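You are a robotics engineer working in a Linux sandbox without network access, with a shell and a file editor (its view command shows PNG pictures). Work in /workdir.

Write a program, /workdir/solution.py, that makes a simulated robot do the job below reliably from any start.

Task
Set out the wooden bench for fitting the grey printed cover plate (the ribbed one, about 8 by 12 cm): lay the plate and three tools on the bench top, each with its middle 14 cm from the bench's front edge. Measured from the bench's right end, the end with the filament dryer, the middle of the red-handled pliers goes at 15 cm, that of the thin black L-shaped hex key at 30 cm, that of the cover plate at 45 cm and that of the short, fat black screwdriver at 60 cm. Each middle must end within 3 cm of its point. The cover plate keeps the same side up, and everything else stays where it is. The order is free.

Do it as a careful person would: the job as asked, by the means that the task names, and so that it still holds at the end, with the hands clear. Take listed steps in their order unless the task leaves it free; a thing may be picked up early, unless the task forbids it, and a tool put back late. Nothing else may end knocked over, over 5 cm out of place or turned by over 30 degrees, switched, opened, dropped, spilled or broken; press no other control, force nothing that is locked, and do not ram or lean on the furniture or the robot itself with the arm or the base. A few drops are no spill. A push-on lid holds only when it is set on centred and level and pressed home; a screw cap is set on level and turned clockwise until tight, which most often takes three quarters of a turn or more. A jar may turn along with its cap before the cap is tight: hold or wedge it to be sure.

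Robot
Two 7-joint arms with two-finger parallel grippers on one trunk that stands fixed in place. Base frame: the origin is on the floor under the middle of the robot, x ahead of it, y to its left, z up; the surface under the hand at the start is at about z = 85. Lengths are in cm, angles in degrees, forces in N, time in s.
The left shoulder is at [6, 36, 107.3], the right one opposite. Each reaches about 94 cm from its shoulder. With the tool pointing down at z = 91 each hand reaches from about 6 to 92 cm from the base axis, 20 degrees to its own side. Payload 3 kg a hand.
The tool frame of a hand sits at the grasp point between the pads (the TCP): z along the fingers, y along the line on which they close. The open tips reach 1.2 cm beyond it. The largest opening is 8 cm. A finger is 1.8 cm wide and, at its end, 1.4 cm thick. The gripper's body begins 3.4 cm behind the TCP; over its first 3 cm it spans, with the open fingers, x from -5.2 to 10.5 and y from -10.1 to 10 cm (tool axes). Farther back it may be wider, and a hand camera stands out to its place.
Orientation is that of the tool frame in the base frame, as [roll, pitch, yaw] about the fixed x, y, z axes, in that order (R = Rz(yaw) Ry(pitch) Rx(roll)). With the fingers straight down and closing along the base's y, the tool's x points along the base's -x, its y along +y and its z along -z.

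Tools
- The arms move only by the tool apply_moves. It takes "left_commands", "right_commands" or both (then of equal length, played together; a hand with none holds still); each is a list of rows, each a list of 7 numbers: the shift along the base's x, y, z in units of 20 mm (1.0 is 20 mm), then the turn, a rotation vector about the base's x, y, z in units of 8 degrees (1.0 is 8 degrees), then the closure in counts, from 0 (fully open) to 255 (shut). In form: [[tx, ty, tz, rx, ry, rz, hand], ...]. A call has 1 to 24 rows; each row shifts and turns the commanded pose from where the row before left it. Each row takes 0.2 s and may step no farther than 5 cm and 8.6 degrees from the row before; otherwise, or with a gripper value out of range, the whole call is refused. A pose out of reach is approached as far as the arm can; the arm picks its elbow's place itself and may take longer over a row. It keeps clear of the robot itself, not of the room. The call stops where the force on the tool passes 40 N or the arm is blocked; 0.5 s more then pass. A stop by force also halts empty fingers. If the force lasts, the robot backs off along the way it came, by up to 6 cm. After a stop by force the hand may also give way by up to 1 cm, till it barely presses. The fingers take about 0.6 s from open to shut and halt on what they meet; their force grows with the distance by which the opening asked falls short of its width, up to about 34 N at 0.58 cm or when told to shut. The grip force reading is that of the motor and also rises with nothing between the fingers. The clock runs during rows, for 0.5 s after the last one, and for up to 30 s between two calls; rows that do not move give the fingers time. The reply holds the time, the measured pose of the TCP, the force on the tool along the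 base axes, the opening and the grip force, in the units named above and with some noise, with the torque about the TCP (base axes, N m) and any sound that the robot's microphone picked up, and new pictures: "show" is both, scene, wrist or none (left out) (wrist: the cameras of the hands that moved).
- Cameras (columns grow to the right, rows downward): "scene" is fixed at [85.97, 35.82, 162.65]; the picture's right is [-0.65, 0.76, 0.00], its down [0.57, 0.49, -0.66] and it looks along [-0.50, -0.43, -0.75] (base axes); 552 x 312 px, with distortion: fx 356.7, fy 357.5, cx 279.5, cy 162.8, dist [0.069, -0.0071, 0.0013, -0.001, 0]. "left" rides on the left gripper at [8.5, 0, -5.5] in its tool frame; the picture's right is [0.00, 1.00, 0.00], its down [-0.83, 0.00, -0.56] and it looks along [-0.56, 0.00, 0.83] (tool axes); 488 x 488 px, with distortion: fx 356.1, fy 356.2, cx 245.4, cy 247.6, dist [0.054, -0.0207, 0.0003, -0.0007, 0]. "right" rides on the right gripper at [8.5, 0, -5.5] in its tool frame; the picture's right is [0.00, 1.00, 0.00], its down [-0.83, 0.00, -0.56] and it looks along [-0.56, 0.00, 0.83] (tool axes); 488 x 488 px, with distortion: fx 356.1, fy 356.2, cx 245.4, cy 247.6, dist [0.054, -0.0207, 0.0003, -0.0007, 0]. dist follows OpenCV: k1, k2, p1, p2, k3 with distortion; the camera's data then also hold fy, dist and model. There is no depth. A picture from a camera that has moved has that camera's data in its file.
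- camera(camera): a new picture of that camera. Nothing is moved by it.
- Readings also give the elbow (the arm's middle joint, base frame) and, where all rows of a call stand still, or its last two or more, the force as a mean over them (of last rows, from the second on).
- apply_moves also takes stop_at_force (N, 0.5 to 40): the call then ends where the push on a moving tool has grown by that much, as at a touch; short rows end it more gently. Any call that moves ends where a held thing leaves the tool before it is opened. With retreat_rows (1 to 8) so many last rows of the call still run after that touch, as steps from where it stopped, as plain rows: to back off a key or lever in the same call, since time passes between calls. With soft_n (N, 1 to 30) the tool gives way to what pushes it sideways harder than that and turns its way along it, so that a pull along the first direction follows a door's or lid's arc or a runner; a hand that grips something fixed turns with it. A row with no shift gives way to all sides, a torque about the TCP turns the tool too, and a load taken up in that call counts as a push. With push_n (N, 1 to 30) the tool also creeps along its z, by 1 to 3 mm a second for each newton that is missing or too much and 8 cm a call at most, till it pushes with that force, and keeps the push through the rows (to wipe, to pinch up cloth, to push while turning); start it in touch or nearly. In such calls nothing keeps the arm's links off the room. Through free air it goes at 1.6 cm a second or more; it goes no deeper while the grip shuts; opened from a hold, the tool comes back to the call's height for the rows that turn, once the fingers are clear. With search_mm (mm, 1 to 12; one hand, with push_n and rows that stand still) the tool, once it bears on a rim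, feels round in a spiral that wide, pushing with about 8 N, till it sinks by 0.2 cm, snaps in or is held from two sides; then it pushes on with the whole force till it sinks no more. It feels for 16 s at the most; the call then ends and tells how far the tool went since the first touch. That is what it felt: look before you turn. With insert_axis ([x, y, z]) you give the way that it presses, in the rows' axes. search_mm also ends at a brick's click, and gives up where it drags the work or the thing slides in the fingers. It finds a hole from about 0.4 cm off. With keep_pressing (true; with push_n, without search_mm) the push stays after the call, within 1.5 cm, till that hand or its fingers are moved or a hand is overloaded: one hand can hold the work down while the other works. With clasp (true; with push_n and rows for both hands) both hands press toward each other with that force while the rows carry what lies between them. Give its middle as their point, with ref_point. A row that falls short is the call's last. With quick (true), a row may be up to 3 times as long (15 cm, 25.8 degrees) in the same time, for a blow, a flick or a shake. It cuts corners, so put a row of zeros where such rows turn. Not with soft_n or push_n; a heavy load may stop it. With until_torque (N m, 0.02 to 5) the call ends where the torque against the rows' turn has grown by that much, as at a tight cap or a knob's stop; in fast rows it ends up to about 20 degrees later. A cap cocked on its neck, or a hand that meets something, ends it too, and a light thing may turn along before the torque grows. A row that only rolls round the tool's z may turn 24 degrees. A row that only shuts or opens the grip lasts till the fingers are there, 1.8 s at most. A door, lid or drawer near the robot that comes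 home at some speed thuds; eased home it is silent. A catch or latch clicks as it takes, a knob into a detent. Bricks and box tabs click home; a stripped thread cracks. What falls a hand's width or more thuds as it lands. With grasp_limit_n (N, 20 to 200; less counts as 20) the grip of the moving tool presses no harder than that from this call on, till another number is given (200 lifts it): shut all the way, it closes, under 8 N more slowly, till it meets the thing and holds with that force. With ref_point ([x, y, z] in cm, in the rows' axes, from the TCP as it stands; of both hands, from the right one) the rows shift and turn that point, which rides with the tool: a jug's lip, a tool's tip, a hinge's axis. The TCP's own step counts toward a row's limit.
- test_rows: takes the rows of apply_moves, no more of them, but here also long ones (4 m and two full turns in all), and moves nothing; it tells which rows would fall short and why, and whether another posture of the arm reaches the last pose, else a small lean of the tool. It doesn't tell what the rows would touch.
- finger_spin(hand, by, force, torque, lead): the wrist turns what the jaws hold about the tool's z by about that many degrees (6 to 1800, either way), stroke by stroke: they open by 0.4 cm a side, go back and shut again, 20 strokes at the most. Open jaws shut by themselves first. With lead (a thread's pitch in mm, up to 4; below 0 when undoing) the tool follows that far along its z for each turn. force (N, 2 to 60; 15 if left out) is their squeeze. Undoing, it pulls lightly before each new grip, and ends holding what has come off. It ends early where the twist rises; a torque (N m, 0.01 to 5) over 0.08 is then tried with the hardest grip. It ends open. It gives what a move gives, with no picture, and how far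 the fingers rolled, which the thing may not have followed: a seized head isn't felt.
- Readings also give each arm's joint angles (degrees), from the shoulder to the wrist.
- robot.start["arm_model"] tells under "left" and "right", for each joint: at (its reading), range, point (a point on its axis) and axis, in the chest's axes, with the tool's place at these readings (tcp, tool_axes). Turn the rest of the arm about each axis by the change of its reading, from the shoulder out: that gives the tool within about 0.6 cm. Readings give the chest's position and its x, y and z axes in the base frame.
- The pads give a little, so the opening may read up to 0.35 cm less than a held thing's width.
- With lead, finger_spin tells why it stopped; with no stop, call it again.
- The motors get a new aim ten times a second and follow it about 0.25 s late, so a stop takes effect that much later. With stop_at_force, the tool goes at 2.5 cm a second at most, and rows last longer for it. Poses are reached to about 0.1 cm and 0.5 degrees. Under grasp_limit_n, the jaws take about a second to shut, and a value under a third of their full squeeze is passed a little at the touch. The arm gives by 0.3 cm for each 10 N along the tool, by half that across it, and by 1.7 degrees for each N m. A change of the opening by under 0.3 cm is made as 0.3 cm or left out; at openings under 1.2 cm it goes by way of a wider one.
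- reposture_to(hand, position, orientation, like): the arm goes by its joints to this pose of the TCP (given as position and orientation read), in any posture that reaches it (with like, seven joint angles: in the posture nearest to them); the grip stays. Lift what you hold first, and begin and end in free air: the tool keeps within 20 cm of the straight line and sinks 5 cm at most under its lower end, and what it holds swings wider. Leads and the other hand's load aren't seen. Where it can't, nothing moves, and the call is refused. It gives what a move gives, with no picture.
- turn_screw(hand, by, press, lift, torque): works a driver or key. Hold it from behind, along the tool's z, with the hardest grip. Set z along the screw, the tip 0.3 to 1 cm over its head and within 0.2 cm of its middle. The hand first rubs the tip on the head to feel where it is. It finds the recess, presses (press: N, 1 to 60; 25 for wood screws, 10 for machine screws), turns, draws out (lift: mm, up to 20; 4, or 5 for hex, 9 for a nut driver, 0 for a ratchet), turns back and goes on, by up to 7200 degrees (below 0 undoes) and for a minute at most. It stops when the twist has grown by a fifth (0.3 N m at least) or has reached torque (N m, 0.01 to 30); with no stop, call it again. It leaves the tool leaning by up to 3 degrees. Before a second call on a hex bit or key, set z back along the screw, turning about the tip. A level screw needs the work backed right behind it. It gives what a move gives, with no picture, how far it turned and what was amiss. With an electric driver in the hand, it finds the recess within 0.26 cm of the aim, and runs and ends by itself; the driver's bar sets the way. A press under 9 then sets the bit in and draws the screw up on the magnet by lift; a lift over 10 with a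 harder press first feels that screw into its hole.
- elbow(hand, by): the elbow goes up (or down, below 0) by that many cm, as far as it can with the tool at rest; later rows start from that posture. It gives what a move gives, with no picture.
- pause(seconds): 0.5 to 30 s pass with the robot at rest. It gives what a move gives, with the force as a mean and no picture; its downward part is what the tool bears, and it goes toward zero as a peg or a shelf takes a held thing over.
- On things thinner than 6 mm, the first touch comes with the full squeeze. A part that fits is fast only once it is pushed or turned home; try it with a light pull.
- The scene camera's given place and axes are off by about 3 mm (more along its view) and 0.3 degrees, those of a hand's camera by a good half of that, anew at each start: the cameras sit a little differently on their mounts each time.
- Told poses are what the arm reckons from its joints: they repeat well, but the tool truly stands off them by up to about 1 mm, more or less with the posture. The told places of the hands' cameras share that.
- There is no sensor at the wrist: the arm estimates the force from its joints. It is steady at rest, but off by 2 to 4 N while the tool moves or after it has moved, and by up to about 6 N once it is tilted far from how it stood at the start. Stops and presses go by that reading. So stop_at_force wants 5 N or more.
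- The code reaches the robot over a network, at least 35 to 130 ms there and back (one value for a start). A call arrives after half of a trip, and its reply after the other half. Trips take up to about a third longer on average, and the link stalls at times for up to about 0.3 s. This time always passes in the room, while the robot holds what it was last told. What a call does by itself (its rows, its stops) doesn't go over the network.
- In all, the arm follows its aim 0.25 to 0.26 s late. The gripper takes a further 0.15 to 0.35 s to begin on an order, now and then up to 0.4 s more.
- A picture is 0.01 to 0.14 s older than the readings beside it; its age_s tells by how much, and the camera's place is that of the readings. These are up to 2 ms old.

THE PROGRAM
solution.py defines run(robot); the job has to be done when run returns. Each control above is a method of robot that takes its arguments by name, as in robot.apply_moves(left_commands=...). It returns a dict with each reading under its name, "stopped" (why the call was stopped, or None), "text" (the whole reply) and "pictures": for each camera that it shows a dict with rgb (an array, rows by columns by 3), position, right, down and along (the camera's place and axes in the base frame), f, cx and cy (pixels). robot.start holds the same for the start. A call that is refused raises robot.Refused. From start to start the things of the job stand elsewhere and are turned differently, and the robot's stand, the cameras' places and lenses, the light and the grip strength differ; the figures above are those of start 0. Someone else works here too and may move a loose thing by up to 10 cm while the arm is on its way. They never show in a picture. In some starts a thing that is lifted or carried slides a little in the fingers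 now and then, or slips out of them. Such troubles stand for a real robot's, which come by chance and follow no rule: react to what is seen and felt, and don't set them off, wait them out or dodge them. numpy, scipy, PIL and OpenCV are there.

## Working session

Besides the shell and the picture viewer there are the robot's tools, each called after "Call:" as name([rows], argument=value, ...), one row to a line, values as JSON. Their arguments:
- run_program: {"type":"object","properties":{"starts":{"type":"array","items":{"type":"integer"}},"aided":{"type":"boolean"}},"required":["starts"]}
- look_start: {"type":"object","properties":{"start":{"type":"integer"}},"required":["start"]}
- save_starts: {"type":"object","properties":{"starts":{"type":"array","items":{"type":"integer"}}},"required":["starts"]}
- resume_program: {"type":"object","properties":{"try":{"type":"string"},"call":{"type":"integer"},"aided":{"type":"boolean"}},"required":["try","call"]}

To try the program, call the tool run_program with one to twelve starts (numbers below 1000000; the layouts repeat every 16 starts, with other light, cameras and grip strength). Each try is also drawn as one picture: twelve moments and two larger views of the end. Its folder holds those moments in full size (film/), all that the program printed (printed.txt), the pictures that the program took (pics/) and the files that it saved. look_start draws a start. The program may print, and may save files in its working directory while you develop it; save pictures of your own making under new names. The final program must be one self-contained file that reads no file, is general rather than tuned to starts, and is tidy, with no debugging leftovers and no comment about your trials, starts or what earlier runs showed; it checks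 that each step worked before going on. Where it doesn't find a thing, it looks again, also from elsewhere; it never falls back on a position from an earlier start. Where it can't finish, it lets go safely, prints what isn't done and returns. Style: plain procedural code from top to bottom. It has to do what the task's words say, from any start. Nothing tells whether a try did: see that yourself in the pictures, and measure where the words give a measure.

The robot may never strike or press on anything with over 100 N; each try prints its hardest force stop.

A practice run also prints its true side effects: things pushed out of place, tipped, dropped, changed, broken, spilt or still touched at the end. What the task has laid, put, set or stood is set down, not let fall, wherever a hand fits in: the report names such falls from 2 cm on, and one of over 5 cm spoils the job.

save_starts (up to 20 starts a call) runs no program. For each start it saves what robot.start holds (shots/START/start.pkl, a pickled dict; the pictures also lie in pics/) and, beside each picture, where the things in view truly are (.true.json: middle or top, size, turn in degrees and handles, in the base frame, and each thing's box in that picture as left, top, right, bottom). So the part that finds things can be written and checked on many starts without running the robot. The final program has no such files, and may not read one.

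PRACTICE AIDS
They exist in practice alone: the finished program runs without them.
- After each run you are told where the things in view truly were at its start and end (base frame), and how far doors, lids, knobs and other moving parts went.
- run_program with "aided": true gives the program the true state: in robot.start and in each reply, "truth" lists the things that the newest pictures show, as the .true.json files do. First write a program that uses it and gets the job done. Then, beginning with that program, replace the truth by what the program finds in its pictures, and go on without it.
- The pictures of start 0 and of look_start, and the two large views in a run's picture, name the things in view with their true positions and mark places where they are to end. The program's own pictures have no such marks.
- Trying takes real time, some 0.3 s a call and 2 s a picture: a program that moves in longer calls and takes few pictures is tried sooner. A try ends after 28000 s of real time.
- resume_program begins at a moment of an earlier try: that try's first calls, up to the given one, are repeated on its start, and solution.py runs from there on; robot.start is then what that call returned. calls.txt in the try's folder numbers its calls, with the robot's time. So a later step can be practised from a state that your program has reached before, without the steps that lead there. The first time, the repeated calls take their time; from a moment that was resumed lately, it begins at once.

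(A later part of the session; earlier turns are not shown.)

Call:
run_program(starts=[72,73,74,75,76,77,78,79,80,81,82,83])

```text
start 72: the program ran to its end; ended at 195 s after 114 calls; force stops 0; side effects: none; picture: runs/029_start72/film.png
truly, at the start (base frame, cm): pliers middle [76.9, -21.7, 85.8], turned -82.0 degrees; finishing bench top top [78.0, 46.0, 85.0], turned -90.0 degrees; grey printed cover plate middle [85.6, -3.9, 86.0], turned 0.0 degrees; stubby screwdriver middle [74.4, 6.6, 86.6], turned -90.0 degrees; hex key middle [70.4, 26.1, 85.2], turned 0.0 degrees; brass insert of the green block middle [81.5, 25.0, 86.6], slid to 0.0 (shut 0.0, open 0.6); brass insert of the grey block middle [82.5, 17.0, 86.6], slid to 0.0 (shut 0.0, open 0.6); green printed block middle [81.5, 25.0, 85.7], turned -90.0 degrees; grey printed block middle [82.5, 17.0, 85.7], turned -90.0 degrees; brass insert of the white block middle [82.0, 33.0, 86.6], slid to 0.0 (shut 0.0, open 0.6); white printed block middle [82.0, 33.0, 85.7], turned -90.0 degrees; sanding block middle [84.0, 6.0, 86.5], turned -5.0 degrees; orange desiccant cartridge middle [82.0, -36.0, 86.5], turned -30.0 degrees; support scrap middle [79.5, 47.3, 86.0], turned -97.0 degrees; yellow scrap tray middle [82.5, 46.5, 87.0], turned 0.0 degrees; insert press switch middle [95.2, 16.8, 87.3], turned to -35.0 degrees (shut -35.0, open 35.0)
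truly, at the end (base frame, cm): pliers middle [63.3, -28.8, 85.8], turned -81.0 degrees; finishing bench top top [78.0, 46.0, 85.0], turned -90.0 degrees; grey printed cover plate middle [64.0, 1.3, 86.0], turned 0.0 degrees; stubby screwdriver middle [64.0, 16.2, 86.6], turned -92.0 degrees; hex key middle [64.1, -13.9, 85.2], turned 0.0 degrees; brass insert of the green block middle [81.5, 25.0, 86.6], slid to 0.0 (shut 0.0, open 0.6); heater lead middle [101.9, 19.5, 106.5]; insert press handle middle [102.2, 27.5, 104.9], slid to -0.0 (shut 0.0, open 6.0); green printed block middle [81.5, 25.0, 85.7], turned -90.0 degrees; brass insert of the grey block middle [82.5, 17.0, 86.6], slid to 0.0 (shut 0.0, open 0.6); brass insert of the white block middle [82.0, 33.0, 86.6], slid to 0.0 (shut 0.0, open 0.6); grey printed block middle [82.5, 17.0, 85.7], turned -90.0 degrees; dryer dial middle [89.4, -20.0, 88.7], turned to -35.0 degrees (shut -35.0, open 35.0); white printed block middle [82.0, 33.0, 85.7], turned -90.0 degrees; orange desiccant cartridge middle [82.0, -36.0, 86.5], turned -30.0 degrees; dryer start key middle [89.6, -35.0, 88.8], slid to -0.0 (shut 0.0, open 0.3)
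truly, parts that move: brass insert of the green block slides from 0 (shut) to 6 (open) mm: 0 at the start, 0 to 0 on the way, 0 at the end; brass insert of the grey block slides from 0 (shut) to 6 (open) mm: 0 at the start, 0 to 0 on the way, 0 at the end; brass insert of the white block slides from 0 (shut) to 6 (open) mm: 0 at the start, 0 to 0 on the way, 0 at the end; insert press switch turns from -35 (shut) to 35 (open) degrees: -35 at the start, -35 to -35 on the way, -35 at the end; dryer dial turns from -35 (shut) to 35 (open) degrees: -35 at the start, -35 to -35 on the way, -35 at the end; insert press handle slides from 0 (shut) to 60 (open) mm: -0 at the start, -0 to -0 on the way, -0 at the end; dryer start key slides from 0 (shut) to 3 (open) mm: -0 at the start, -0 to -0 on the way, -0 at the end; dryer lid turns from 0 (shut) to 100 (open) degrees: -0 at the start, -0 to -0 on the way, -0 at the end
Done: pliers, last seen 0.3 cm from the goal.
Done: hex key, last seen 0.3 cm from the goal.
Done: screwdriver, last seen 0.2 cm from the goal.
Done: cover plate, last seen 0.3 cm from the goal.

start 73: the program ran to its end; ended at 224 s after 133 calls; force stops 0; side effects: none; picture: runs/029_start73/film.png
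truly, at the start (base frame, cm): pliers middle [75.9, -23.6, 85.8], turned -82.0 degrees; finishing bench top top [73.0, 41.0, 85.0], turned -90.0 degrees; grey printed cover plate middle [81.0, -8.8, 86.0], turned 0.0 degrees; stubby screwdriver middle [68.6, 0.7, 86.6], turned -90.0 degrees; hex key middle [54.6, 18.7, 85.2], turned 0.0 degrees; brass insert of the green block middle [76.5, 20.0, 86.6], slid to 0.0 (shut 0.0, open 0.6); green printed block middle [76.5, 20.0, 85.7], turned -90.0 degrees; brass insert of the grey block middle [77.5, 12.0, 86.6], slid to 0.0 (shut 0.0, open 0.6); grey printed block middle [77.5, 12.0, 85.7], turned -90.0 degrees; brass insert of the white block middle [77.0, 28.0, 86.6], slid to 0.0 (shut 0.0, open 0.6); white printed block middle [77.0, 28.0, 85.7], turned -90.0 degrees; orange desiccant cartridge middle [77.0, -41.0, 86.5], turned -30.0 degrees; sanding block middle [79.0, 1.0, 86.5], turned -5.0 degrees
truly, at the end (base frame, cm): pliers middle [58.2, -33.8, 85.8], turned -81.0 degrees; finishing bench top top [73.0, 41.0, 85.0], turned -90.0 degrees; grey printed cover plate middle [58.8, -3.7, 86.0], turned 0.0 degrees; stubby screwdriver middle [59.0, 11.7, 86.6], turned -90.0 degrees; hex key middle [59.2, -18.8, 85.2], turned 0.0 degrees; brass insert of the green block middle [76.5, 20.0, 86.6], slid to 0.0 (shut 0.0, open 0.6); heater lead middle [96.9, 14.5, 106.5]; insert press handle middle [97.2, 22.4, 104.9], slid to -0.0 (shut 0.0, open 6.0); green printed block middle [76.5, 20.0, 85.7], turned -90.0 degrees; brass insert of the white block middle [77.0, 28.0, 86.6], slid to 0.0 (shut 0.0, open 0.6); brass insert of the grey block middle [77.5, 12.0, 86.6], slid to 0.0 (shut 0.0, open 0.6);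 dryer dial middle [84.4, -25.0, 88.7], turned to -35.0 degrees (shut -35.0, open 35.0); white printed block middle [77.0, 28.0, 85.7], turned -90.0 degrees; grey printed block middle [77.5, 12.0, 85.7], turned -90.0 degrees; orange desiccant cartridge middle [77.0, -41.0, 86.5], turned -30.0 degrees; dryer start key middle [84.6, -40.0, 88.8], slid to -0.0 (shut 0.0, open 0.3)
truly, parts that move: brass insert of the green block slides from 0 (shut) to 6 (open) mm: 0 at the start, 0 to 0 on the way, 0 at the end; brass insert of the grey block slides from 0 (shut) to 6 (open) mm: 0 at the start, 0 to 0 on the way, 0 at the end; brass insert of the white block slides from 0 (shut) to 6 (open) mm: 0 at the start, 0 to 0 on the way, 0 at the end; dryer dial turns from -35 (shut) to 35 (open) degrees: -35 at the start, -35 to -35 on the way, -35 at the end; dryer start key slides from 0 (shut) to 3 (open) mm: -0 at the start, -0 to -0 on the way, -0 at the end; insert press handle slides from 0 (shut) to 60 (open) mm: -0 at the start, -0 to -0 on the way, -0 at the end; dryer lid turns from 0 (shut) to 100 (open) degrees: -0 at the start, -0 to -0 on the way, -0 at the end; insert press switch turns from -35 (shut) to 35 (open) degrees: -35 at the start, -35 to -35 on the way, -35 at the end
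Attempt 2 at the pliers: slipped out of the fingers.
Done: pliers, last seen 0.2 cm from the goal.
Done: hex key, last seen 0.1 cm from the goal.
Done: screwdriver, last seen 0.2 cm from the goal.
Done: cover plate, last seen 0.5 cm from the goal.

start 74: the program ran to its end; ended at 197 s after 112 calls; force stops 0; side effects: none; picture: runs/029_start74/film.png
truly, at the start (base frame, cm): pliers middle [78.1, -15.0, 85.8], turned -82.0 degrees; finishing bench top top [73.0, 51.0, 85.0], turned -90.0 degrees; grey printed cover plate middle [81.9, -0.9, 86.0], turned 0.0 degrees; stubby screwdriver middle [68.9, 25.2, 86.6], turned -90.0 degrees; hex key middle [53.5, 32.6, 85.2], turned 0.0 degrees; brass insert of the green block middle [76.5, 30.0, 86.6], slid to 0.0 (shut 0.0, open 0.6); brass insert of the white block middle [77.0, 38.0, 86.6], slid to 0.0 (shut 0.0, open 0.6); green printed block middle [76.5, 30.0, 85.7], turned -90.0 degrees; white printed block middle [77.0, 38.0, 85.7], turned -90.0 degrees; orange desiccant cartridge middle [77.0, -31.0, 86.5], turned -30.0 degrees; brass insert of the grey block middle [77.5, 22.0, 86.6], slid to 0.0 (shut 0.0, open 0.6); grey printed block middle [77.5, 22.0, 85.7], turned -90.0 degrees; dryer dial middle [84.4, -15.0, 88.7], turned to -35.0 degrees (shut -35.0, open 35.0); support scrap middle [74.5, 52.3, 86.0], turned -97.0 degrees; yellow scrap tray middle [77.5, 51.5, 87.0], turned 0.0 degrees; dryer start key middle [84.6, -30.0, 88.8], slid to -0.0 (shut 0.0, open 0.3)
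truly, at the end (base frame, cm): pliers middle [58.4, -24.4, 85.8], turned -81.0 degrees; finishing bench top top [73.0, 51.0, 85.0], turned -90.0 degrees; grey printed cover plate middle [59.0, 6.1, 86.0], turned 0.0 degrees; stubby screwdriver middle [59.2, 21.0, 86.6], turned -93.0 degrees; hex key middle [58.9, -9.1, 85.2], turned 0.0 degrees; heater lead middle [96.9, 24.5, 106.5]; brass insert of the green block middle [76.5, 30.0, 86.6], slid to 0.0 (shut 0.0, open 0.6); insert press handle middle [97.2, 32.4, 104.9], slid to -0.0 (shut 0.0, open 6.0); green printed block middle [76.5, 30.0, 85.7], turned -90.0 degrees; brass insert of the grey block middle [77.5, 22.0, 86.6], slid to 0.0 (shut 0.0, open 0.6); brass insert of the white block middle [77.0, 38.0, 86.6], slid to 0.0 (shut 0.0, open 0.6); dryer dial middle [84.4, -15.0, 88.7], turned to -35.0 degrees (shut -35.0, open 35.0); grey printed block middle [77.5, 22.0, 85.7], turned -90.0 degrees; white printed block middle [77.0, 38.0, 85.7], turned -90.0 degrees; orange desiccant cartridge middle [77.0, -31.0, 86.5], turned -30.0 degrees; dryer start key middle [84.6, -30.0, 88.8], slid to -0.0 (shut 0.0, open 0.3)
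truly, parts that move: brass insert of the green block slides from 0 (shut) to 6 (open) mm: 0 at the start, 0 to 0 on the way, 0 at the end; brass insert of the white block slides from 0 (shut) to 6 (open) mm: 0 at the start, 0 to 0 on the way, 0 at the end; brass insert of the grey block slides from 0 (shut) to 6 (open) mm: 0 at the start, 0 to 0 on the way, 0 at the end; dryer dial turns from -35 (shut) to 35 (open) degrees: -35 at the start, -35 to -35 on the way, -35 at the end; dryer start key slides from 0 (shut) to 3 (open) mm: -0 at the start, -0 to -0 on the way, -0 at the end; insert press handle slides from 0 (shut) to 60 (open) mm: -0 at the start, -0 to -0 on the way, -0 at the end; dryer lid turns from 0 (shut) to 100 (open) degrees: -0 at the start, -0 to -0 on the way, -0 at the end; insert press switch turns from -35 (shut) to 35 (open) degrees: -35 at the start, -35 to -35 on the way, -35 at the end
Done: pliers, last seen 0.6 cm from the goal.
Done: hex key, last seen 0.5 cm from the goal.
Done: screwdriver, last seen 0.1 cm from the goal.
Done: cover plate, last seen 0.6 cm from the goal.

start 75: the program ran to its end; ended at 193 s after 112 calls; force stops 0; side effects: none; picture: runs/029_start75/film.png
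truly, at the start (base frame, cm): pliers middle [81.6, -21.6, 85.8], turned -82.0 degrees; finishing bench top top [78.0, 46.0, 85.0], turned -90.0 degrees; grey printed cover plate middle [77.4, -5.1, 86.0], turned 0.0 degrees; stubby screwdriver middle [74.9, 13.6, 86.6], turned -90.0 degrees; hex key middle [64.6, 25.5, 85.2], turned 0.0 degrees; brass insert of the green block middle [81.5, 25.0, 86.6], slid to 0.0 (shut 0.0, open 0.6); brass insert of the grey block middle [82.5, 17.0, 86.6], slid to 0.0 (shut 0.0, open 0.6); green printed block middle [81.5, 25.0, 85.7], turned -90.0 degrees; grey printed block middle [82.5, 17.0, 85.7], turned -90.0 degrees; brass insert of the white block middle [82.0, 33.0, 86.6], slid to 0.0 (shut 0.0, open 0.6); white printed block middle [82.0, 33.0, 85.7], turned -90.0 degrees; sanding block middle [84.0, 6.0, 86.5], turned -5.0 degrees; heater lead middle [101.9, 19.5, 106.5]; insert press handle middle [102.2, 27.5, 104.9], slid to -0.0 (shut 0.0, open 6.0); insert press switch middle [95.2, 16.8, 87.3], turned to -35.0 degrees (shut -35.0, open 35.0); support scrap middle [79.5, 47.3, 86.0], turned -97.0 degrees
truly, at the end (base frame, cm): pliers middle [62.9, -29.0, 85.8], turned -81.0 degrees; finishing bench top top [78.0, 46.0, 85.0], turned -90.0 degrees; grey printed cover plate middle [63.8, 1.1, 86.0], turned 0.0 degrees; stubby screwdriver middle [63.9, 16.1, 86.6], turned -89.0 degrees; hex key middle [63.9, -14.0, 85.2], turned -1.0 degrees; brass insert of the green block middle [81.5, 25.0, 86.6], slid to 0.0 (shut 0.0, open 0.6); heater lead middle [101.9, 19.5, 106.5]; green printed block middle [81.5, 25.0, 85.7], turned -90.0 degrees; insert press handle middle [102.2, 27.5, 104.9], slid to -0.0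 (shut 0.0, open 6.0); brass insert of the grey block middle [82.5, 17.0, 86.6], slid to 0.0 (shut 0.0, open 0.6); brass insert of the white block middle [82.0, 33.0, 86.6], slid to 0.0 (shut 0.0, open 0.6); dryer dial middle [89.4, -20.0, 88.7], turned to -35.0 degrees (shut -35.0, open 35.0); grey printed block middle [82.5, 17.0, 85.7], turned -90.0 degrees; white printed block middle [82.0, 33.0, 85.7], turned -90.0 degrees; orange desiccant cartridge middle [82.0, -36.0, 86.5], turned -30.0 degrees; dryer start key middle [89.6, -35.0, 88.8], slid to -0.0 (shut 0.0, open 0.3)
truly, parts that move: brass insert of the green block slides from 0 (shut) to 6 (open) mm: 0 at the start, 0 to 0 on the way, 0 at the end; brass insert of the grey block slides from 0 (shut) to 6 (open) mm: 0 at the start, 0 to 0 on the way, 0 at the end; brass insert of the white block slides from 0 (shut) to 6 (open) mm: 0 at the start, 0 to 0 on the way, 0 at the end; insert press handle slides from 0 (shut) to 60 (open) mm: -0 at the start, -0 to -0 on the way, -0 at the end; insert press switch turns from -35 (shut) to 35 (open) degrees: -35 at the start, -35 to -35 on the way, -35 at the end; dryer dial turns from -35 (shut) to 35 (open) degrees: -35 at the start, -35 to -35 on the way, -35 at the end; dryer start key slides from 0 (shut) to 3 (open) mm: -0 at the start, -0 to -0 on the way, -0 at the end; dryer lid turns from 0 (shut) to 100 (open) degrees: -0 at the start, -0 to -0 on the way, -0 at the end
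Done: pliers, last seen 0.4 cm from the goal.
Done: hex key, last seen 0.3 cm from the goal.
Done: screwdriver, last seen 0.2 cm from the goal.
Done: cover plate, last seen 0.3 cm from the goal.

start 76: the program ran to its end; ended at 228 s after 136 calls; force stops 0; side effects: none; picture: runs/029_start76/film.png
truly, at the start (base frame, cm): pliers middle [78.6, -24.1, 85.8], turned -82.0 degrees; finishing bench top top [78.0, 41.0, 85.0], turned -90.0 degrees; grey printed cover plate middle [85.8, -8.2, 86.0], turned 0.0 degrees; stubby screwdriver middle [75.9, 17.7, 86.6], turned -90.0 degrees; hex key middle [58.9, 29.5, 85.2], turned 0.0 degrees; brass insert of the green block middle [81.5, 20.0, 86.6], slid to 0.0 (shut 0.0, open 0.6); orange desiccant cartridge middle [82.0, -41.0, 86.5], turned -30.0 degrees; green printed block middle [81.5, 20.0, 85.7], turned -90.0 degrees; brass insert of the white block middle [82.0, 28.0, 86.6], slid to 0.0 (shut 0.0, open 0.6); white printed block middle [82.0, 28.0, 85.7], turned -90.0 degrees; brass insert of the grey block middle [82.5, 12.0, 86.6], slid to 0.0 (shut 0.0, open 0.6); dryer dial middle [89.4, -25.0, 88.7], turned to -35.0 degrees (shut -35.0, open 35.0); grey printed block middle [82.5, 12.0, 85.7], turned -90.0 degrees; dryer start key middle [89.6, -40.0, 88.8], slid to -0.0 (shut 0.0, open 0.3); support scrap middle [79.5, 42.3, 86.0], turned -97.0 degrees; yellow scrap tray middle [82.5, 41.5, 87.0], turned 0.0 degrees
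truly, at the end (base frame, cm): pliers middle [63.3, -34.3, 85.8], turned -79.0 degrees; finishing bench top top [78.0, 41.0, 85.0], turned -90.0 degrees; grey printed cover plate middle [63.6, -3.9, 86.0], turned 0.0 degrees; stubby screwdriver middle [64.1, 11.1, 86.6], turned -91.0 degrees; hex key middle [63.8, -19.1, 85.2], turned 1.0 degrees; heater lead middle [101.9, 14.5, 106.5]; brass insert of the green block middle [81.5, 20.0, 86.6], slid to 0.0 (shut 0.0, open 0.6); insert press handle middle [102.2, 22.4, 104.9], slid to -0.0 (shut 0.0, open 6.0); green printed block middle [81.5, 20.0, 85.7], turned -90.0 degrees; brass insert of the grey block middle [82.5, 12.0, 86.6], slid to 0.0 (shut 0.0, open 0.6); brass insert of the white block middle [82.0, 28.0, 86.6], slid to 0.0 (shut 0.0, open 0.6); grey printed block middle [82.5, 12.0, 85.7], turned -90.0 degrees; dryer dial middle [89.4, -25.0, 88.7], turned to -35.0 degrees (shut -35.0, open 35.0); white printed block middle [82.0, 28.0, 85.7], turned -90.0 degrees; orange desiccant cartridge middle [82.0, -41.0, 86.5], turned -30.0 degrees; dryer start key middle [89.6, -40.0, 88.8], slid to -0.0 (shut 0.0, open 0.3)
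truly, parts that move: brass insert of the green block slides from 0 (shut) to 6 (open) mm: 0 at the start, 0 to 0 on the way, 0 at the end; brass insert of the white block slides from 0 (shut) to 6 (open) mm: 0 at the start, 0 to 0 on the way, 0 at the end; brass insert of the grey block slides from 0 (shut) to 6 (open) mm: 0 at the start, 0 to 0 on the way, 0 at the end; dryer dial turns from -35 (shut) to 35 (open) degrees: -35 at the start, -35 to -35 on the way, -35 at the end; dryer start key slides from 0 (shut) to 3 (open) mm: -0 at the start, -0 to -0 on the way, -0 at the end; insert press switch turns from -35 (shut) to 35 (open) degrees: -35 at the start, -35 to -35 on the way, -35 at the end; insert press handle slides from 0 (shut) to 60 (open) mm: -0 at the start, -0 to -0 on the way, -0 at the end; dryer lid turns from 0 (shut) to 100 (open) degrees: -0 at the start, -0 to -0 on the way, -0 at the end
Done: pliers, last seen 0.5 cm from the goal.
Done: hex key, last seen 0.4 cm from the goal.
Done: screwdriver, last seen 0.3 cm from the goal.
Done: cover plate, last seen 0.6 cm from the goal.

start 77: the program ran to its end; ended at 289 s after 175 calls; force stops 0; side effects: none; picture: runs/029_start77/film.png
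truly, at the start (base frame, cm): pliers middle [76.8, -30.2, 85.8], turned -82.0 degrees; finishing bench top top [73.0, 36.0, 85.0], turned -90.0 degrees; grey printed cover plate middle [72.9, -15.7, 86.0], turned 0.0 degrees; stubby screwdriver middle [66.0, 10.7, 86.6], turned -90.0 degrees; hex key middle [63.3, 26.5, 85.2], turned 0.0 degrees; brass insert of the green block middle [76.5, 15.0, 86.6], slid to 0.0 (shut 0.0, open 0.6); green printed block middle [76.5, 15.0, 85.7], turned -90.0 degrees; brass insert of the white block middle [77.0, 23.0, 86.6], slid to 0.0 (shut 0.0, open 0.6); white printed block middle [77.0, 23.0, 85.7], turned -90.0 degrees; brass insert of the grey block middle [77.5, 7.0, 86.6], slid to 0.0 (shut 0.0, open 0.6); grey printed block middle [77.5, 7.0, 85.7], turned -90.0 degrees; support scrap middle [74.5, 37.3, 86.0], turned -97.0 degrees; yellow scrap tray middle [77.5, 36.5, 87.0], turned 0.0 degrees; support scrap middle [77.5, 36.5, 86.0], turned -88.0 degrees; sanding block middle [79.0, -4.0, 86.5], turned -5.0 degrees; support scrap middle [80.5, 35.7, 86.0], turned -79.0 degrees
truly, at the end (base frame, cm): pliers middle [58.1, -39.5, 85.8], turned -80.0 degrees; finishing bench top top [73.0, 36.0, 85.0], turned -90.0 degrees; grey printed cover plate middle [58.9, -9.3, 86.0], turned 0.0 degrees; stubby screwdriver middle [59.1, 6.1, 86.6], turned -85.0 degrees; hex key middle [58.8, -24.4, 85.2], turned -1.0 degrees; brass insert of the green block middle [76.5, 15.0, 86.6], slid to 0.0 (shut 0.0, open 0.6); heater lead middle [96.9, 9.5, 106.5]; green printed block middle [76.5, 15.0, 85.7], turned -90.0 degrees; insert press handle middle [97.2, 17.4, 104.9], slid to -0.0 (shut 0.0, open 6.0); brass insert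 of the grey block middle [77.5, 7.0, 86.6], slid to 0.0 (shut 0.0, open 0.6); brass insert of the white block middle [77.0, 23.0, 86.6], slid to 0.0 (shut 0.0, open 0.6); grey printed block middle [77.5, 7.0, 85.7], turned -90.0 degrees; dryer dial middle [84.4, -30.0, 88.7], turned to -35.0 degrees (shut -35.0, open 35.0); white printed block middle [77.0, 23.0, 85.7], turned -90.0 degrees; orange desiccant cartridge middle [77.0, -46.0, 86.5], turned -30.0 degrees; dryer start key middle [84.6, -45.0, 88.8], slid to -0.0 (shut 0.0, open 0.3)
truly, parts that move: brass insert of the green block slides from 0 (shut) to 6 (open) mm: 0 at the start, 0 to 0 on the way, 0 at the end; brass insert of the white block slides from 0 (shut) to 6 (open) mm: 0 at the start, 0 to 0 on the way, 0 at the end; brass insert of the grey block slides from 0 (shut) to 6 (open) mm: 0 at the start, 0 to 0 on the way, 0 at the end; insert press handle slides from 0 (shut) to 60 (open) mm: -0 at the start, -0 to -0 on the way, -0 at the end; dryer dial turns from -35 (shut) to 35 (open) degrees: -35 at the start, -35 to -35 on the way, -35 at the end; dryer start key slides from 0 (shut) to 3 (open) mm: -0 at the start, -0 to -0 on the way, -0 at the end; dryer lid turns from 0 (shut) to 100 (open) degrees: -0 at the start, -0 to -0 on the way, -0 at the end; insert press switch turns from -35 (shut) to 35 (open) degrees: -35 at the start, -35 to -35 on the way, -35 at the end
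Attempt 2 at the pliers: slipped out of the fingers.
Attempt 3 at the pliers: slipped out of the fingers.
Done: pliers, last seen 0.4 cm from the goal.
Done: hex key, last seen 0.3 cm from the goal.
Done: screwdriver, last seen 0.5 cm from the goal.
Done: cover plate, last seen 0.2 cm from the goal.

start 78: the program ran to its end; ended at 223 s after 137 calls; force stops 0; side effects: none; picture: runs/029_start78/film.png
truly, at the start (base frame, cm): pliers middle [78.6, -24.2, 85.8], turned -82.0 degrees; finishing bench top top [78.0, 41.0, 85.0], turned -90.0 degrees; grey printed cover plate middle [86.9, -9.4, 86.0], turned 0.0 degrees; stubby screwdriver middle [70.1, 14.7, 86.6], turned -90.0 degrees; hex key middle [63.8, 33.2, 85.2], turned 0.0 degrees; brass insert of the green block middle [81.5, 20.0, 86.6], slid to 0.0 (shut 0.0, open 0.6); green printed block middle [81.5, 20.0, 85.7], turned -90.0 degrees; brass insert of the white block middle [82.0, 28.0, 86.6], slid to 0.0 (shut 0.0, open 0.6); white printed block middle [82.0, 28.0, 85.7], turned -90.0 degrees; brass insert of the grey block middle [82.5, 12.0, 86.6], slid to 0.0 (shut 0.0, open 0.6); grey printed block middle [82.5, 12.0, 85.7], turned -90.0 degrees; support scrap middle [79.5, 42.3, 86.0], turned -97.0 degrees; yellow scrap tray middle [82.5, 41.5, 87.0], turned 0.0 degrees; orange desiccant cartridge middle [82.0, -41.0, 86.5], turned -30.0 degrees; sanding block middle [84.0, 1.0, 86.5], turned -5.0 degrees; green filament offcut middle [90.0, 34.0, 85.1], turned -30.0 degrees
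truly, at the end (base frame, cm): pliers middle [63.1, -34.2, 85.8], turned -80.0 degrees; finishing bench top top [78.0, 41.0, 85.0], turned -90.0 degrees; grey printed cover plate middle [63.5, -3.8, 86.0], turned 0.0 degrees; stubby screwdriver middle [63.7, 11.0, 86.6], turned -93.0 degrees; hex key middle [64.0, -18.9, 85.2], turned 0.0 degrees; brass insert of the green block middle [81.5, 20.0, 86.6], slid to 0.0 (shut 0.0, open 0.6); heater lead middle [101.9, 14.5, 106.5]; insert press handle middle [102.2, 22.4, 104.9], slid to -0.0 (shut 0.0, open 6.0); green printed block middle [81.5, 20.0, 85.7], turned -90.0 degrees; brass insert of the grey block middle [82.5, 12.0, 86.6], slid to 0.0 (shut 0.0, open 0.6); brass insert of the white block middle [82.0, 28.0, 86.6], slid to 0.0 (shut 0.0, open 0.6); dryer dial middle [89.4, -25.0, 88.7], turned to -35.0 degrees (shut -35.0, open 35.0); grey printed block middle [82.5, 12.0, 85.7], turned -90.0 degrees; white printed block middle [82.0, 28.0, 85.7], turned -90.0 degrees; orange desiccant cartridge middle [82.0, -41.0, 86.5], turned -30.0 degrees; dryer start key middle [89.6, -40.0, 88.8], slid to -0.0 (shut 0.0, open 0.3)
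truly, parts that move: brass insert of the green block slides from 0 (shut) to 6 (open) mm: 0 at the start, 0 to 0 on the way, 0 at the end; brass insert of the white block slides from 0 (shut) to 6 (open) mm: 0 at the start, 0 to 0 on the way, 0 at the end; brass insert of the grey block slides from 0 (shut) to 6 (open) mm: 0 at the start, 0 to 0 on the way, 0 at the end; insert press switch turns from -35 (shut) to 35 (open) degrees: -35 at the start, -35 to -35 on the way, -35 at the end; insert press handle slides from 0 (shut) to 60 (open) mm: -0 at the start, -0 to -0 on the way, -0 at the end; dryer dial turns from -35 (shut) to 35 (open) degrees: -35 at the start, -35 to -35 on the way, -35 at the end; dryer start key slides from 0 (shut) to 3 (open) mm: -0 at the start, -0 to -0 on the way, -0 at the end; dryer lid turns from 0 (shut) to 100 (open) degrees: -0 at the start, -0 to -0 on the way, -0 at the end
Done: pliers, last seen 0.4 cm from the goal.
Done: hex key, last seen 0.2 cm from the goal.
Done: screwdriver, last seen 0.2 cm from the goal.
Done: cover plate, last seen 0.7 cm from the goal.

start 79: the program ran to its end; ended at 199 s after 112 calls; force stops 0; side effects: none; picture: runs/029_start79/film.png
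truly, at the start (base frame, cm): pliers middle [72.6, -25.5, 85.8], turned -82.0 degrees; finishing bench top top [73.0, 41.0, 85.0], turned -90.0 degrees; grey printed cover plate middle [80.4, -9.9, 86.0], turned 0.0 degrees; stubby screwdriver middle [65.8, 8.0, 86.6], turned -90.0 degrees; hex key middle [52.5, 25.9, 85.2], turned 0.0 degrees; brass insert of the green block middle [76.5, 20.0, 86.6], slid to 0.0 (shut 0.0, open 0.6); green printed block middle [76.5, 20.0, 85.7], turned -90.0 degrees; brass insert of the grey block middle [77.5, 12.0, 86.6], slid to 0.0 (shut 0.0, open 0.6); brass insert of the white block middle [77.0, 28.0, 86.6], slid to 0.0 (shut 0.0, open 0.6); grey printed block middle [77.5, 12.0, 85.7], turned -90.0 degrees; white printed block middle [77.0, 28.0, 85.7], turned -90.0 degrees; orange desiccant cartridge middle [77.0, -41.0, 86.5], turned -30.0 degrees; sanding block middle [79.0, 1.0, 86.5], turned -5.0 degrees; dryer start key middle [84.6, -40.0, 88.8], slid to -0.0 (shut 0.0, open 0.3); dryer dial middle [84.4, -25.0, 88.7], turned to -35.0 degrees (shut -35.0, open 35.0); support scrap middle [74.5, 42.3, 86.0], turned -97.0 degrees
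truly, at the end (base frame, cm): pliers middle [57.7, -34.2, 85.8], turned -81.0 degrees; finishing bench top top [73.0, 41.0, 85.0], turned -90.0 degrees; grey printed cover plate middle [58.7, -4.0, 86.0], turned 0.0 degrees; stubby screwdriver middle [58.6, 10.9, 86.6], turned -91.0 degrees; hex key middle [58.8, -19.0, 85.2], turned 0.0 degrees; brass insert of the green block middle [76.5, 20.0, 86.6], slid to 0.0 (shut 0.0, open 0.6); heater lead middle [96.9, 14.5, 106.5]; green printed block middle [76.5, 20.0, 85.7], turned -90.0 degrees; insert press handle middle [97.2, 22.5, 104.9], slid to -0.0 (shut 0.0, open 6.0); brass insert of the grey block middle [77.5, 12.0, 86.6], slid to 0.0 (shut 0.0, open 0.6); brass insert of the white block middle [77.0, 28.0, 86.6], slid to 0.0 (shut 0.0, open 0.6); grey printed block middle [77.5, 12.0, 85.7], turned -90.0 degrees; dryer dial middle [84.4, -25.0, 88.7], turned to -35.0 degrees (shut -35.0, open 35.0); white printed block middle [77.0, 28.0, 85.7], turned -90.0 degrees; orange desiccant cartridge middle [77.0, -41.0, 86.5], turned -30.0 degrees; dryer start key middle [84.6, -40.0, 88.8], slid to -0.0 (shut 0.0, open 0.3)
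truly, parts that move: brass insert of the green block slides from 0 (shut) to 6 (open) mm: 0 at the start, 0 to 0 on the way, 0 at the end; brass insert of the grey block slides from 0 (shut) to 6 (open) mm: 0 at the start, 0 to 0 on the way, 0 at the end; brass insert of the white block slides from 0 (shut) to 6 (open) mm: 0 at the start, 0 to 0 on the way, 0 at the end; dryer start key slides from 0 (shut) to 3 (open) mm: -0 at the start, -0 to -0 on the way, -0 at the end; dryer dial turns from -35 (shut) to 35 (open) degrees: -35 at the start, -35 to -35 on the way, -35 at the end; insert press handle slides from 0 (shut) to 60 (open) mm: -0 at the start, -0 to -0 on the way, -0 at the end; dryer lid turns from 0 (shut) to 100 (open) degrees: -0 at the start, -0 to -0 on the way, -0 at the end; insert press switch turns from -35 (shut) to 35 (open) degrees: -35 at the start, -35 to -35 on the way, -35 at the end
Done: pliers, last seen 0.5 cm from the goal.
Done: hex key, last seen 0.3 cm from the goal.
Done: screwdriver, last seen 0.2 cm from the goal.
Done: cover plate, last seen 0.5 cm from the goal.

start 80: the program ran to its end; ended at 184 s after 112 calls; force stops 0; side effects: none; picture: runs/029_start80/film.png
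truly, at the start (base frame, cm): pliers middle [60.1, -18.7, 85.8], turned -82.0 degrees; finishing bench top top [58.0, 46.0, 85.0], turned -90.0 degrees; grey printed cover plate middle [58.3, -3.2, 86.0], turned 0.0 degrees; stubby screwdriver middle [53.5, 23.7, 86.6], turned -90.0 degrees; hex key middle [38.2, 28.8, 85.2], turned 0.0 degrees; heater lead middle [81.9, 19.5, 106.5]; insert press handle middle [82.2, 27.5, 104.9], slid to -0.0 (shut 0.0, open 6.0); brass insert of the green block middle [61.5, 25.0, 86.6], slid to 0.0 (shut 0.0, open 0.6); brass insert of the grey block middle [62.5, 17.0, 86.6], slid to 0.0 (shut 0.0, open 0.6); green printed block middle [61.5, 25.0, 85.7], turned -90.0 degrees; grey printed block middle [62.5, 17.0, 85.7], turned -90.0 degrees; brass insert of the white block middle [62.0, 33.0, 86.6], slid to 0.0 (shut 0.0, open 0.6); white printed block middle [62.0, 33.0, 85.7], turned -90.0 degrees; insert press switch middle [75.2, 16.8, 87.3], turned to -35.0 degrees (shut -35.0, open 35.0); sanding block middle [64.0, 6.0, 86.5], turned -5.0 degrees; orange desiccant cartridge middle [62.0, -36.0, 86.5], turned -30.0 degrees
truly, at the end (base frame, cm): pliers middle [43.1, -29.1, 85.8], turned -81.0 degrees; finishing bench top top [58.0, 46.0, 85.0], turned -90.0 degrees; grey printed cover plate middle [43.7, 1.2, 86.0], turned 0.0 degrees; stubby screwdriver middle [43.9, 15.9, 86.6], turned -91.0 degrees; hex key middle [43.7, -14.1, 85.2], turned 0.0 degrees; heater lead middle [81.9, 19.5, 106.5]; brass insert of the green block middle [61.5, 25.0, 86.6], slid to 0.0 (shut 0.0, open 0.6); insert press handle middle [82.2, 27.5, 104.9], slid to -0.0 (shut 0.0, open 6.0); green printed block middle [61.5, 25.0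, 85.7], turned -90.0 degrees; brass insert of the grey block middle [62.5, 17.0, 86.6], slid to 0.0 (shut 0.0, open 0.6); brass insert of the white block middle [62.0, 33.0, 86.6], slid to 0.0 (shut 0.0, open 0.6); grey printed block middle [62.5, 17.0, 85.7], turned -90.0 degrees; dryer dial middle [69.4, -20.0, 88.7], turned to -35.0 degrees (shut -35.0, open 35.0); white printed block middle [62.0, 33.0, 85.7], turned -90.0 degrees; orange desiccant cartridge middle [62.0, -36.0, 86.5], turned -30.0 degrees; dryer start key middle [69.6, -35.0, 88.8], slid to -0.0 (shut 0.0, open 0.3)
truly, parts that move: insert press handle slides from 0 (shut) to 60 (open) mm: -0 at the start, -0 to -0 on the way, -0 at the end; brass insert of the green block slides from 0 (shut) to 6 (open) mm: 0 at the start, 0 to 0 on the way, 0 at the end; brass insert of the grey block slides from 0 (shut) to 6 (open) mm: 0 at the start, 0 to 0 on the way, 0 at the end; brass insert of the white block slides from 0 (shut) to 6 (open) mm: 0 at the start, 0 to 0 on the way, 0 at the end; insert press switch turns from -35 (shut) to 35 (open) degrees: -35 at the start, -35 to -35 on the way, -35 at the end; dryer dial turns from -35 (shut) to 35 (open) degrees: -35 at the start, -35 to -35 on the way, -35 at the end; dryer start key slides from 0 (shut) to 3 (open) mm: -0 at the start, -0 to -0 on the way, -0 at the end; dryer lid turns from 0 (shut) to 100 (open) degrees: -0 at the start, -0 to -0 on the way, -0 at the end
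Done: pliers, last seen 0.3 cm from the goal.
Done: hex key, last seen 0.3 cm from the goal.
Done: screwdriver, last seen 0.2 cm from the goal.
Done: cover plate, last seen 0.2 cm from the goal.

start 81: the program ran to its end; ended at 219 s after 130 calls; force stops 0; side effects: none; picture: runs/029_start81/film.png
truly, at the start (base frame, cm): pliers middle [74.4, -25.0, 85.8], turned -82.0 degrees; finishing bench top top [73.0, 41.0, 85.0], turned -90.0 degrees; grey printed cover plate middle [80.9, -9.2, 86.0], turned 0.0 degrees; stubby screwdriver middle [66.0, 19.1, 86.6], turned -90.0 degrees; hex key middle [62.2, 33.7, 85.2], turned 0.0 degrees; brass insert of the white block middle [77.0, 28.0, 86.6], slid to 0.0 (shut 0.0, open 0.6); white printed block middle [77.0, 28.0, 85.7], turned -90.0 degrees; brass insert of the green block middle [76.5, 20.0, 86.6], slid to 0.0 (shut 0.0, open 0.6); orange desiccant cartridge middle [77.0, -41.0, 86.5], turned -30.0 degrees; green printed block middle [76.5, 20.0, 85.7], turned -90.0 degrees; support scrap middle [74.5, 42.3, 86.0], turned -97.0 degrees; yellow scrap tray middle [77.5, 41.5, 87.0], turned 0.0 degrees; support scrap middle [77.5, 41.5, 86.0], turned -88.0 degrees; dryer dial middle [84.4, -25.0, 88.7], turned to -35.0 degrees (shut -35.0, open 35.0); support scrap middle [80.5, 40.7, 86.0], turned -79.0 degrees; dryer start key middle [84.6, -40.0, 88.8], slid to -0.0 (shut 0.0, open 0.3)
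truly, at the end (base frame, cm): pliers middle [58.5, -34.7, 85.8], turned -25.0 degrees; finishing bench top top [73.0, 41.0, 85.0], turned -90.0 degrees; grey printed cover plate middle [58.9, -4.0, 86.0], turned 0.0 degrees; stubby screwdriver middle [59.0, 11.1, 86.6], turned -91.0 degrees; hex key middle [58.6, -19.1, 85.2], turned -1.0 degrees; brass insert of the green block middle [76.5, 20.0, 86.6], slid to 0.0 (shut 0.0, open 0.6); heater lead middle [96.9, 14.5, 106.5]; insert press handle middle [97.2, 22.4, 104.9], slid to -0.0 (shut 0.0, open 6.0); green printed block middle [76.5, 20.0, 85.7], turned -90.0 degrees; brass insert of the grey block middle [77.5, 12.0, 86.6], slid to 0.0 (shut 0.0, open 0.6); brass insert of the white block middle [77.0, 28.0, 86.6], slid to 0.0 (shut 0.0, open 0.6); grey printed block middle [77.5, 12.0, 85.7], turned -90.0 degrees; dryer dial middle [84.4, -25.0, 88.7], turned to -35.0 degrees (shut -35.0, open 35.0); white printed block middle [77.0, 28.0, 85.7], turned -90.0 degrees; orange desiccant cartridge middle [77.0, -41.0, 86.5], turned -30.0 degrees; dryer start key middle [84.6, -40.0, 88.8], slid to -0.0 (shut 0.0, open 0.3)
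truly, parts that move: brass insert of the white block slides from 0 (shut) to 6 (open) mm: 0 at the start, 0 to 0 on the way, 0 at the end; brass insert of the green block slides from 0 (shut) to 6 (open) mm: 0 at the start, 0 to 0 on the way, 0 at the end; dryer dial turns from -35 (shut) to 35 (open) degrees: -35 at the start, -35 to -35 on the way, -35 at the end; dryer start key slides from 0 (shut) to 3 (open) mm: -0 at the start, -0 to -0 on the way, -0 at the end; insert press handle slides from 0 (shut) to 60 (open) mm: -0 at the start, -0 to -0 on the way, -0 at the end; brass insert of the grey block slides from 0 (shut) to 6 (open) mm: 0 at the start, 0 to 0 on the way, 0 at the end; dryer lid turns from 0 (shut) to 100 (open) degrees: -0 at the start, -0 to -0 on the way, -0 at the end; insert press switch turns from -35 (shut) to 35 (open) degrees: -35 at the start, -35 to -35 on the way, -35 at the end
No longer in the same place: pliers.
Attempt 1 at the pliers: the approach was broken off.
Done: pliers, last seen 0.2 cm from the goal.
Done: hex key, last seen 0.6 cm from the goal.
Done: screwdriver, last seen 0.2 cm from the goal.
Done: cover plate, last seen 0.4 cm from the goal.

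start 82: the program ran to its end; ended at 182 s after 112 calls; force stops 0; side effects: none; picture: runs/029_start82/film.png
truly, at the start (base frame, cm): pliers middle [76.8, -20.2, 85.8], turned -82.0 degrees; finishing bench top top [73.0, 46.0, 85.0], turned -90.0 degrees; grey printed cover plate middle [71.3, -3.8, 86.0], turned 0.0 degrees; stubby screwdriver middle [69.1, 10.9, 86.6], turned -90.0 degrees; hex key middle [53.1, 28.0, 85.2], turned 0.0 degrees; orange desiccant cartridge middle [77.0, -36.0, 86.5], turned -30.0 degrees; brass insert of the green block middle [76.5, 25.0, 86.6], slid to 0.0 (shut 0.0, open 0.6); brass insert of the white block middle [77.0, 33.0, 86.6], slid to 0.0 (shut 0.0, open 0.6); green printed block middle [76.5, 25.0, 85.7], turned -90.0 degrees; white printed block middle [77.0, 33.0, 85.7], turned -90.0 degrees; brass insert of the grey block middle [77.5, 17.0, 86.6], slid to 0.0 (shut 0.0, open 0.6); dryer start key middle [84.6, -35.0, 88.8], slid to -0.0 (shut 0.0, open 0.3); grey printed block middle [77.5, 17.0, 85.7], turned -90.0 degrees; dryer dial middle [84.4, -20.0, 88.7], turned to -35.0 degrees (shut -35.0, open 35.0); support scrap middle [74.5, 47.3, 86.0], turned -97.0 degrees; yellow scrap tray middle [77.5, 46.5, 87.0], turned 0.0 degrees
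truly, at the end (base frame, cm): pliers middle [58.2, -29.0, 85.8], turned -81.0 degrees; finishing bench top top [73.0, 46.0, 85.0], turned -90.0 degrees; grey printed cover plate middle [59.0, 1.0, 86.0], turned 0.0 degrees; stubby screwdriver middle [58.8, 16.1, 86.6], turned -91.0 degrees; hex key middle [58.8, -13.8, 85.2], turned 0.0 degrees; brass insert of the green block middle [76.5, 25.0, 86.6], slid to 0.0 (shut 0.0, open 0.6); heater lead middle [96.9, 19.5, 106.5]; insert press handle middle [97.2, 27.5, 104.9], slid to -0.0 (shut 0.0, open 6.0); green printed block middle [76.5, 25.0, 85.7], turned -90.0 degrees; brass insert of the grey block middle [77.5, 17.0, 86.6], slid to 0.0 (shut 0.0, open 0.6); brass insert of the white block middle [77.0, 33.0, 86.6], slid to 0.0 (shut 0.0, open 0.6); grey printed block middle [77.5, 17.0, 85.7], turned -90.0 degrees; dryer dial middle [84.4, -20.0, 88.7], turned to -35.0 degrees (shut -35.0, open 35.0); white printed block middle [77.0, 33.0, 85.7], turned -90.0 degrees; orange desiccant cartridge middle [77.0, -36.0, 86.5], turned -30.0 degrees; dryer start key middle [84.6, -35.0, 88.8], slid to -0.0 (shut 0.0, open 0.3)
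truly, parts that move: brass insert of the green block slides from 0 (shut) to 6 (open) mm: 0 at the start, 0 to 0 on the way, 0 at the end; brass insert of the white block slides from 0 (shut) to 6 (open) mm: 0 at the start, 0 to 0 on the way, 0 at the end; brass insert of the grey block slides from 0 (shut) to 6 (open) mm: 0 at the start, 0 to 0 on the way, 0 at the end; dryer start key slides from 0 (shut) to 3 (open) mm: -0 at the start, -0 to -0 on the way, -0 at the end; dryer dial turns from -35 (shut) to 35 (open) degrees: -35 at the start, -35 to -35 on the way, -35 at the end; insert press handle slides from 0 (shut) to 60 (open) mm: -0 at the start, -0 to -0 on the way, -0 at the end; dryer lid turns from 0 (shut) to 100 (open) degrees: -0 at the start, -0 to -0 on the way, -0 at the end; insert press switch turns from -35 (shut) to 35 (open) degrees: -35 at the start, -35 to -35 on the way, -35 at the end
Done: pliers, last seen 0.2 cm from the goal.
Done: hex key, last seen 0.3 cm from the goal.
Done: screwdriver, last seen 0.2 cm from the goal.
Done: cover plate, last seen 0.3 cm from the goal.

start 83: the program ran to its end; ended at 238 s after 136 calls; force stops 0; side effects: none; picture: runs/029_start83/film.png
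truly, at the start (base frame, cm): pliers middle [83.9, -25.6, 85.8], turned -82.0 degrees; finishing bench top top [78.0, 41.0, 85.0], turned -90.0 degrees; grey printed cover plate middle [85.8, -9.1, 86.0], turned 0.0 degrees; stubby screwdriver middle [75.1, 17.9, 86.6], turned -90.0 degrees; hex key middle [72.2, 32.9, 85.2], turned 0.0 degrees; brass insert of the green block middle [81.5, 20.0, 86.6], slid to 0.0 (shut 0.0, open 0.6); brass insert of the white block middle [82.0, 28.0, 86.6], slid to 0.0 (shut 0.0, open 0.6); green printed block middle [81.5, 20.0, 85.7], turned -90.0 degrees; white printed block middle [82.0, 28.0, 85.7], turned -90.0 degrees; brass insert of the grey block middle [82.5, 12.0, 86.6], slid to 0.0 (shut 0.0, open 0.6); grey printed block middle [82.5, 12.0, 85.7], turned -90.0 degrees; support scrap middle [79.5, 42.3, 86.0], turned -97.0 degrees; yellow scrap tray middle [82.5, 41.5, 87.0], turned 0.0 degrees; support scrap middle [82.5, 41.5, 86.0], turned -88.0 degrees; support scrap middle [85.5, 40.7, 86.0], turned -79.0 degrees; green filament offcut middle [90.0, 34.0, 85.1], turned -30.0 degrees
truly, at the end (base frame, cm): pliers middle [63.3, -34.2, 85.8], turned -79.0 degrees; finishing bench top top [78.0, 41.0, 85.0], turned -90.0 degrees; grey printed cover plate middle [64.0, -3.7, 86.0], turned 0.0 degrees; stubby screwdriver middle [64.4, 11.4, 86.6], turned -90.0 degrees; hex key middle [64.2, -18.8, 85.2], turned -1.0 degrees; heater lead middle [101.9, 14.5, 106.5]; brass insert of the green block middle [81.5, 20.0, 86.6], slid to 0.0 (shut 0.0, open 0.6); insert press handle middle [102.2, 22.4, 104.9], slid to -0.0 (shut 0.0, open 6.0); green printed block middle [81.5, 20.0, 85.7], turned -90.0 degrees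; brass insert of the white block middle [82.0, 28.0, 86.6], slid to 0.0 (shut 0.0, open 0.6); brass insert of the grey block middle [82.5, 12.0, 86.6], slid to 0.0 (shut 0.0, open 0.6); white printed block middle [82.0, 28.0, 85.7], turned -90.0 degrees; grey printed block middle [82.5, 12.0, 85.7], turned -90.0 degrees; dryer dial middle [89.4, -25.0, 88.7], turned to -35.0 degrees (shut -35.0, open 35.0); orange desiccant cartridge middle [82.0, -41.0, 86.5], turned -30.0 degrees; dryer start key middle [89.6, -40.0, 88.8], slid to -0.0 (shut 0.0, open 0.3)
truly, parts that move: brass insert of the green block slides from 0 (shut) to 6 (open) mm: 0 at the start, 0 to 0 on the way, 0 at the end; brass insert of the white block slides from 0 (shut) to 6 (open) mm: 0 at the start, 0 to 0 on the way, 0 at the end; brass insert of the grey block slides from 0 (shut) to 6 (open) mm: 0 at the start, 0 to 0 on the way, 0 at the end; insert press handle slides from 0 (shut) to 60 (open) mm: -0 at the start, -0 to -0 on the way, -0 at the end; dryer dial turns from -35 (shut) to 35 (open) degrees: -35 at the start, -35 to -35 on the way, -35 at the end; dryer start key slides from 0 (shut) to 3 (open) mm: -0 at the start, -0 to -0 on the way, -0 at the end; dryer lid turns from 0 (shut) to 100 (open) degrees: -0 at the start, -0 to -0 on the way, -0 at the end; insert press switch turns from -35 (shut) to 35 (open) degrees: -35 at the start, -35 to -35 on the way, -35 at the end
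Done: pliers, last seen 0.3 cm from the goal.
Done: hex key, last seen 0.1 cm from the goal.
Done: screwdriver, last seen 0.2 cm from the goal.
Done: cover plate, last seen 0.3 cm from the goal.
```

```bash
cd /workdir && md5sum solution.py dev/final_candidate.py && python - <<'E'
import numpy as np
# true end places as reported by run 029: bench top, pliers, key, plate, screwdriver
D={72:[(78,46),(63.3,-28.8),(64.1,-13.9),(64.0,1.3),(64.0,16.2)],
73:[(73,41),(58.2,-33.8),(59.2,-18.8),(58.8,-3.7),(59.0,11.7)],
74:[(73,51),(58.4,-24.4),(58.9,-9.1),(59.0,6.1),(59.2,21.0)],
75:[(78,46),(62.9,-29.0),(63.9,-14.0),(63.8,1.1),(63.9,16.1)],
76:[(78,41),(63.3,-34.3),(63.8,-19.1),(63.6,-3.9),(64.1,11.1)],
77:[(73,36),(58.1,-39.5),(58.8,-24.4),(58.9,-9.3),(59.1,6.1)],
78:[(78,41),(63.1,-34.2),(64.0,-18.9),(63.5,-3.8),(63.7,11.0)],
79:[(73,41),(57.7,-34.2),(58.8,-19.0),(58.7,-4.0),(58.6,10.9)],
80:[(58,46),(43.1,-29.1),(43.7,-14.1),(43.7,1.2),(43.9,15.9)],
81:[(73,41),(58.5,-34.7),(58.6,-19.1),(58.9,-4.0),(59.0,11.1)],
82:[(73,46),(58.2,-29.0),(58.8,-13.8),(59.0,1.0),(58.8,16.1)],
83:[(78,41),(63.3,-34.2),(64.2,-18.8),(64.0,-3.7),(64.4,11.4)]}
for s,r in D.items():
    c=np.array(r[0])-[28,90]
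    print(s,[round(float(np.linalg.norm(np.array(p)-c-[14,v])),1) for p,v in zip(r[1:],(15,30,45,60))])
E
ls runs/029_start81
```

```text
bc4a24fedd9a3cfcd261c440a354b3f7  solution.py
bc4a24fedd9a3cfcd261c440a354b3f7  dev/final_candidate.py
72 [0.7, 0.1, 0.3, 0.2]
73 [0.8, 0.3, 0.4, 0.7]
74 [0.7, 0.1, 0.1, 0.2]
75 [1.1, 0.1, 0.2, 0.1]
76 [0.8, 0.2, 0.4, 0.1]
77 [1.0, 0.4, 0.3, 0.1]
78 [0.9, 0.1, 0.5, 0.3]
79 [1.3, 0.2, 0.3, 0.4]
80 [0.9, 0.3, 0.4, 0.1]
81 [0.9, 0.4, 0.1, 0.1]
82 [0.8, 0.3, 0.0, 0.2]
83 [0.7, 0.3, 0.3, 0.6]
calls.txt
film
film.png
pics
printed.txt
solution.py
```

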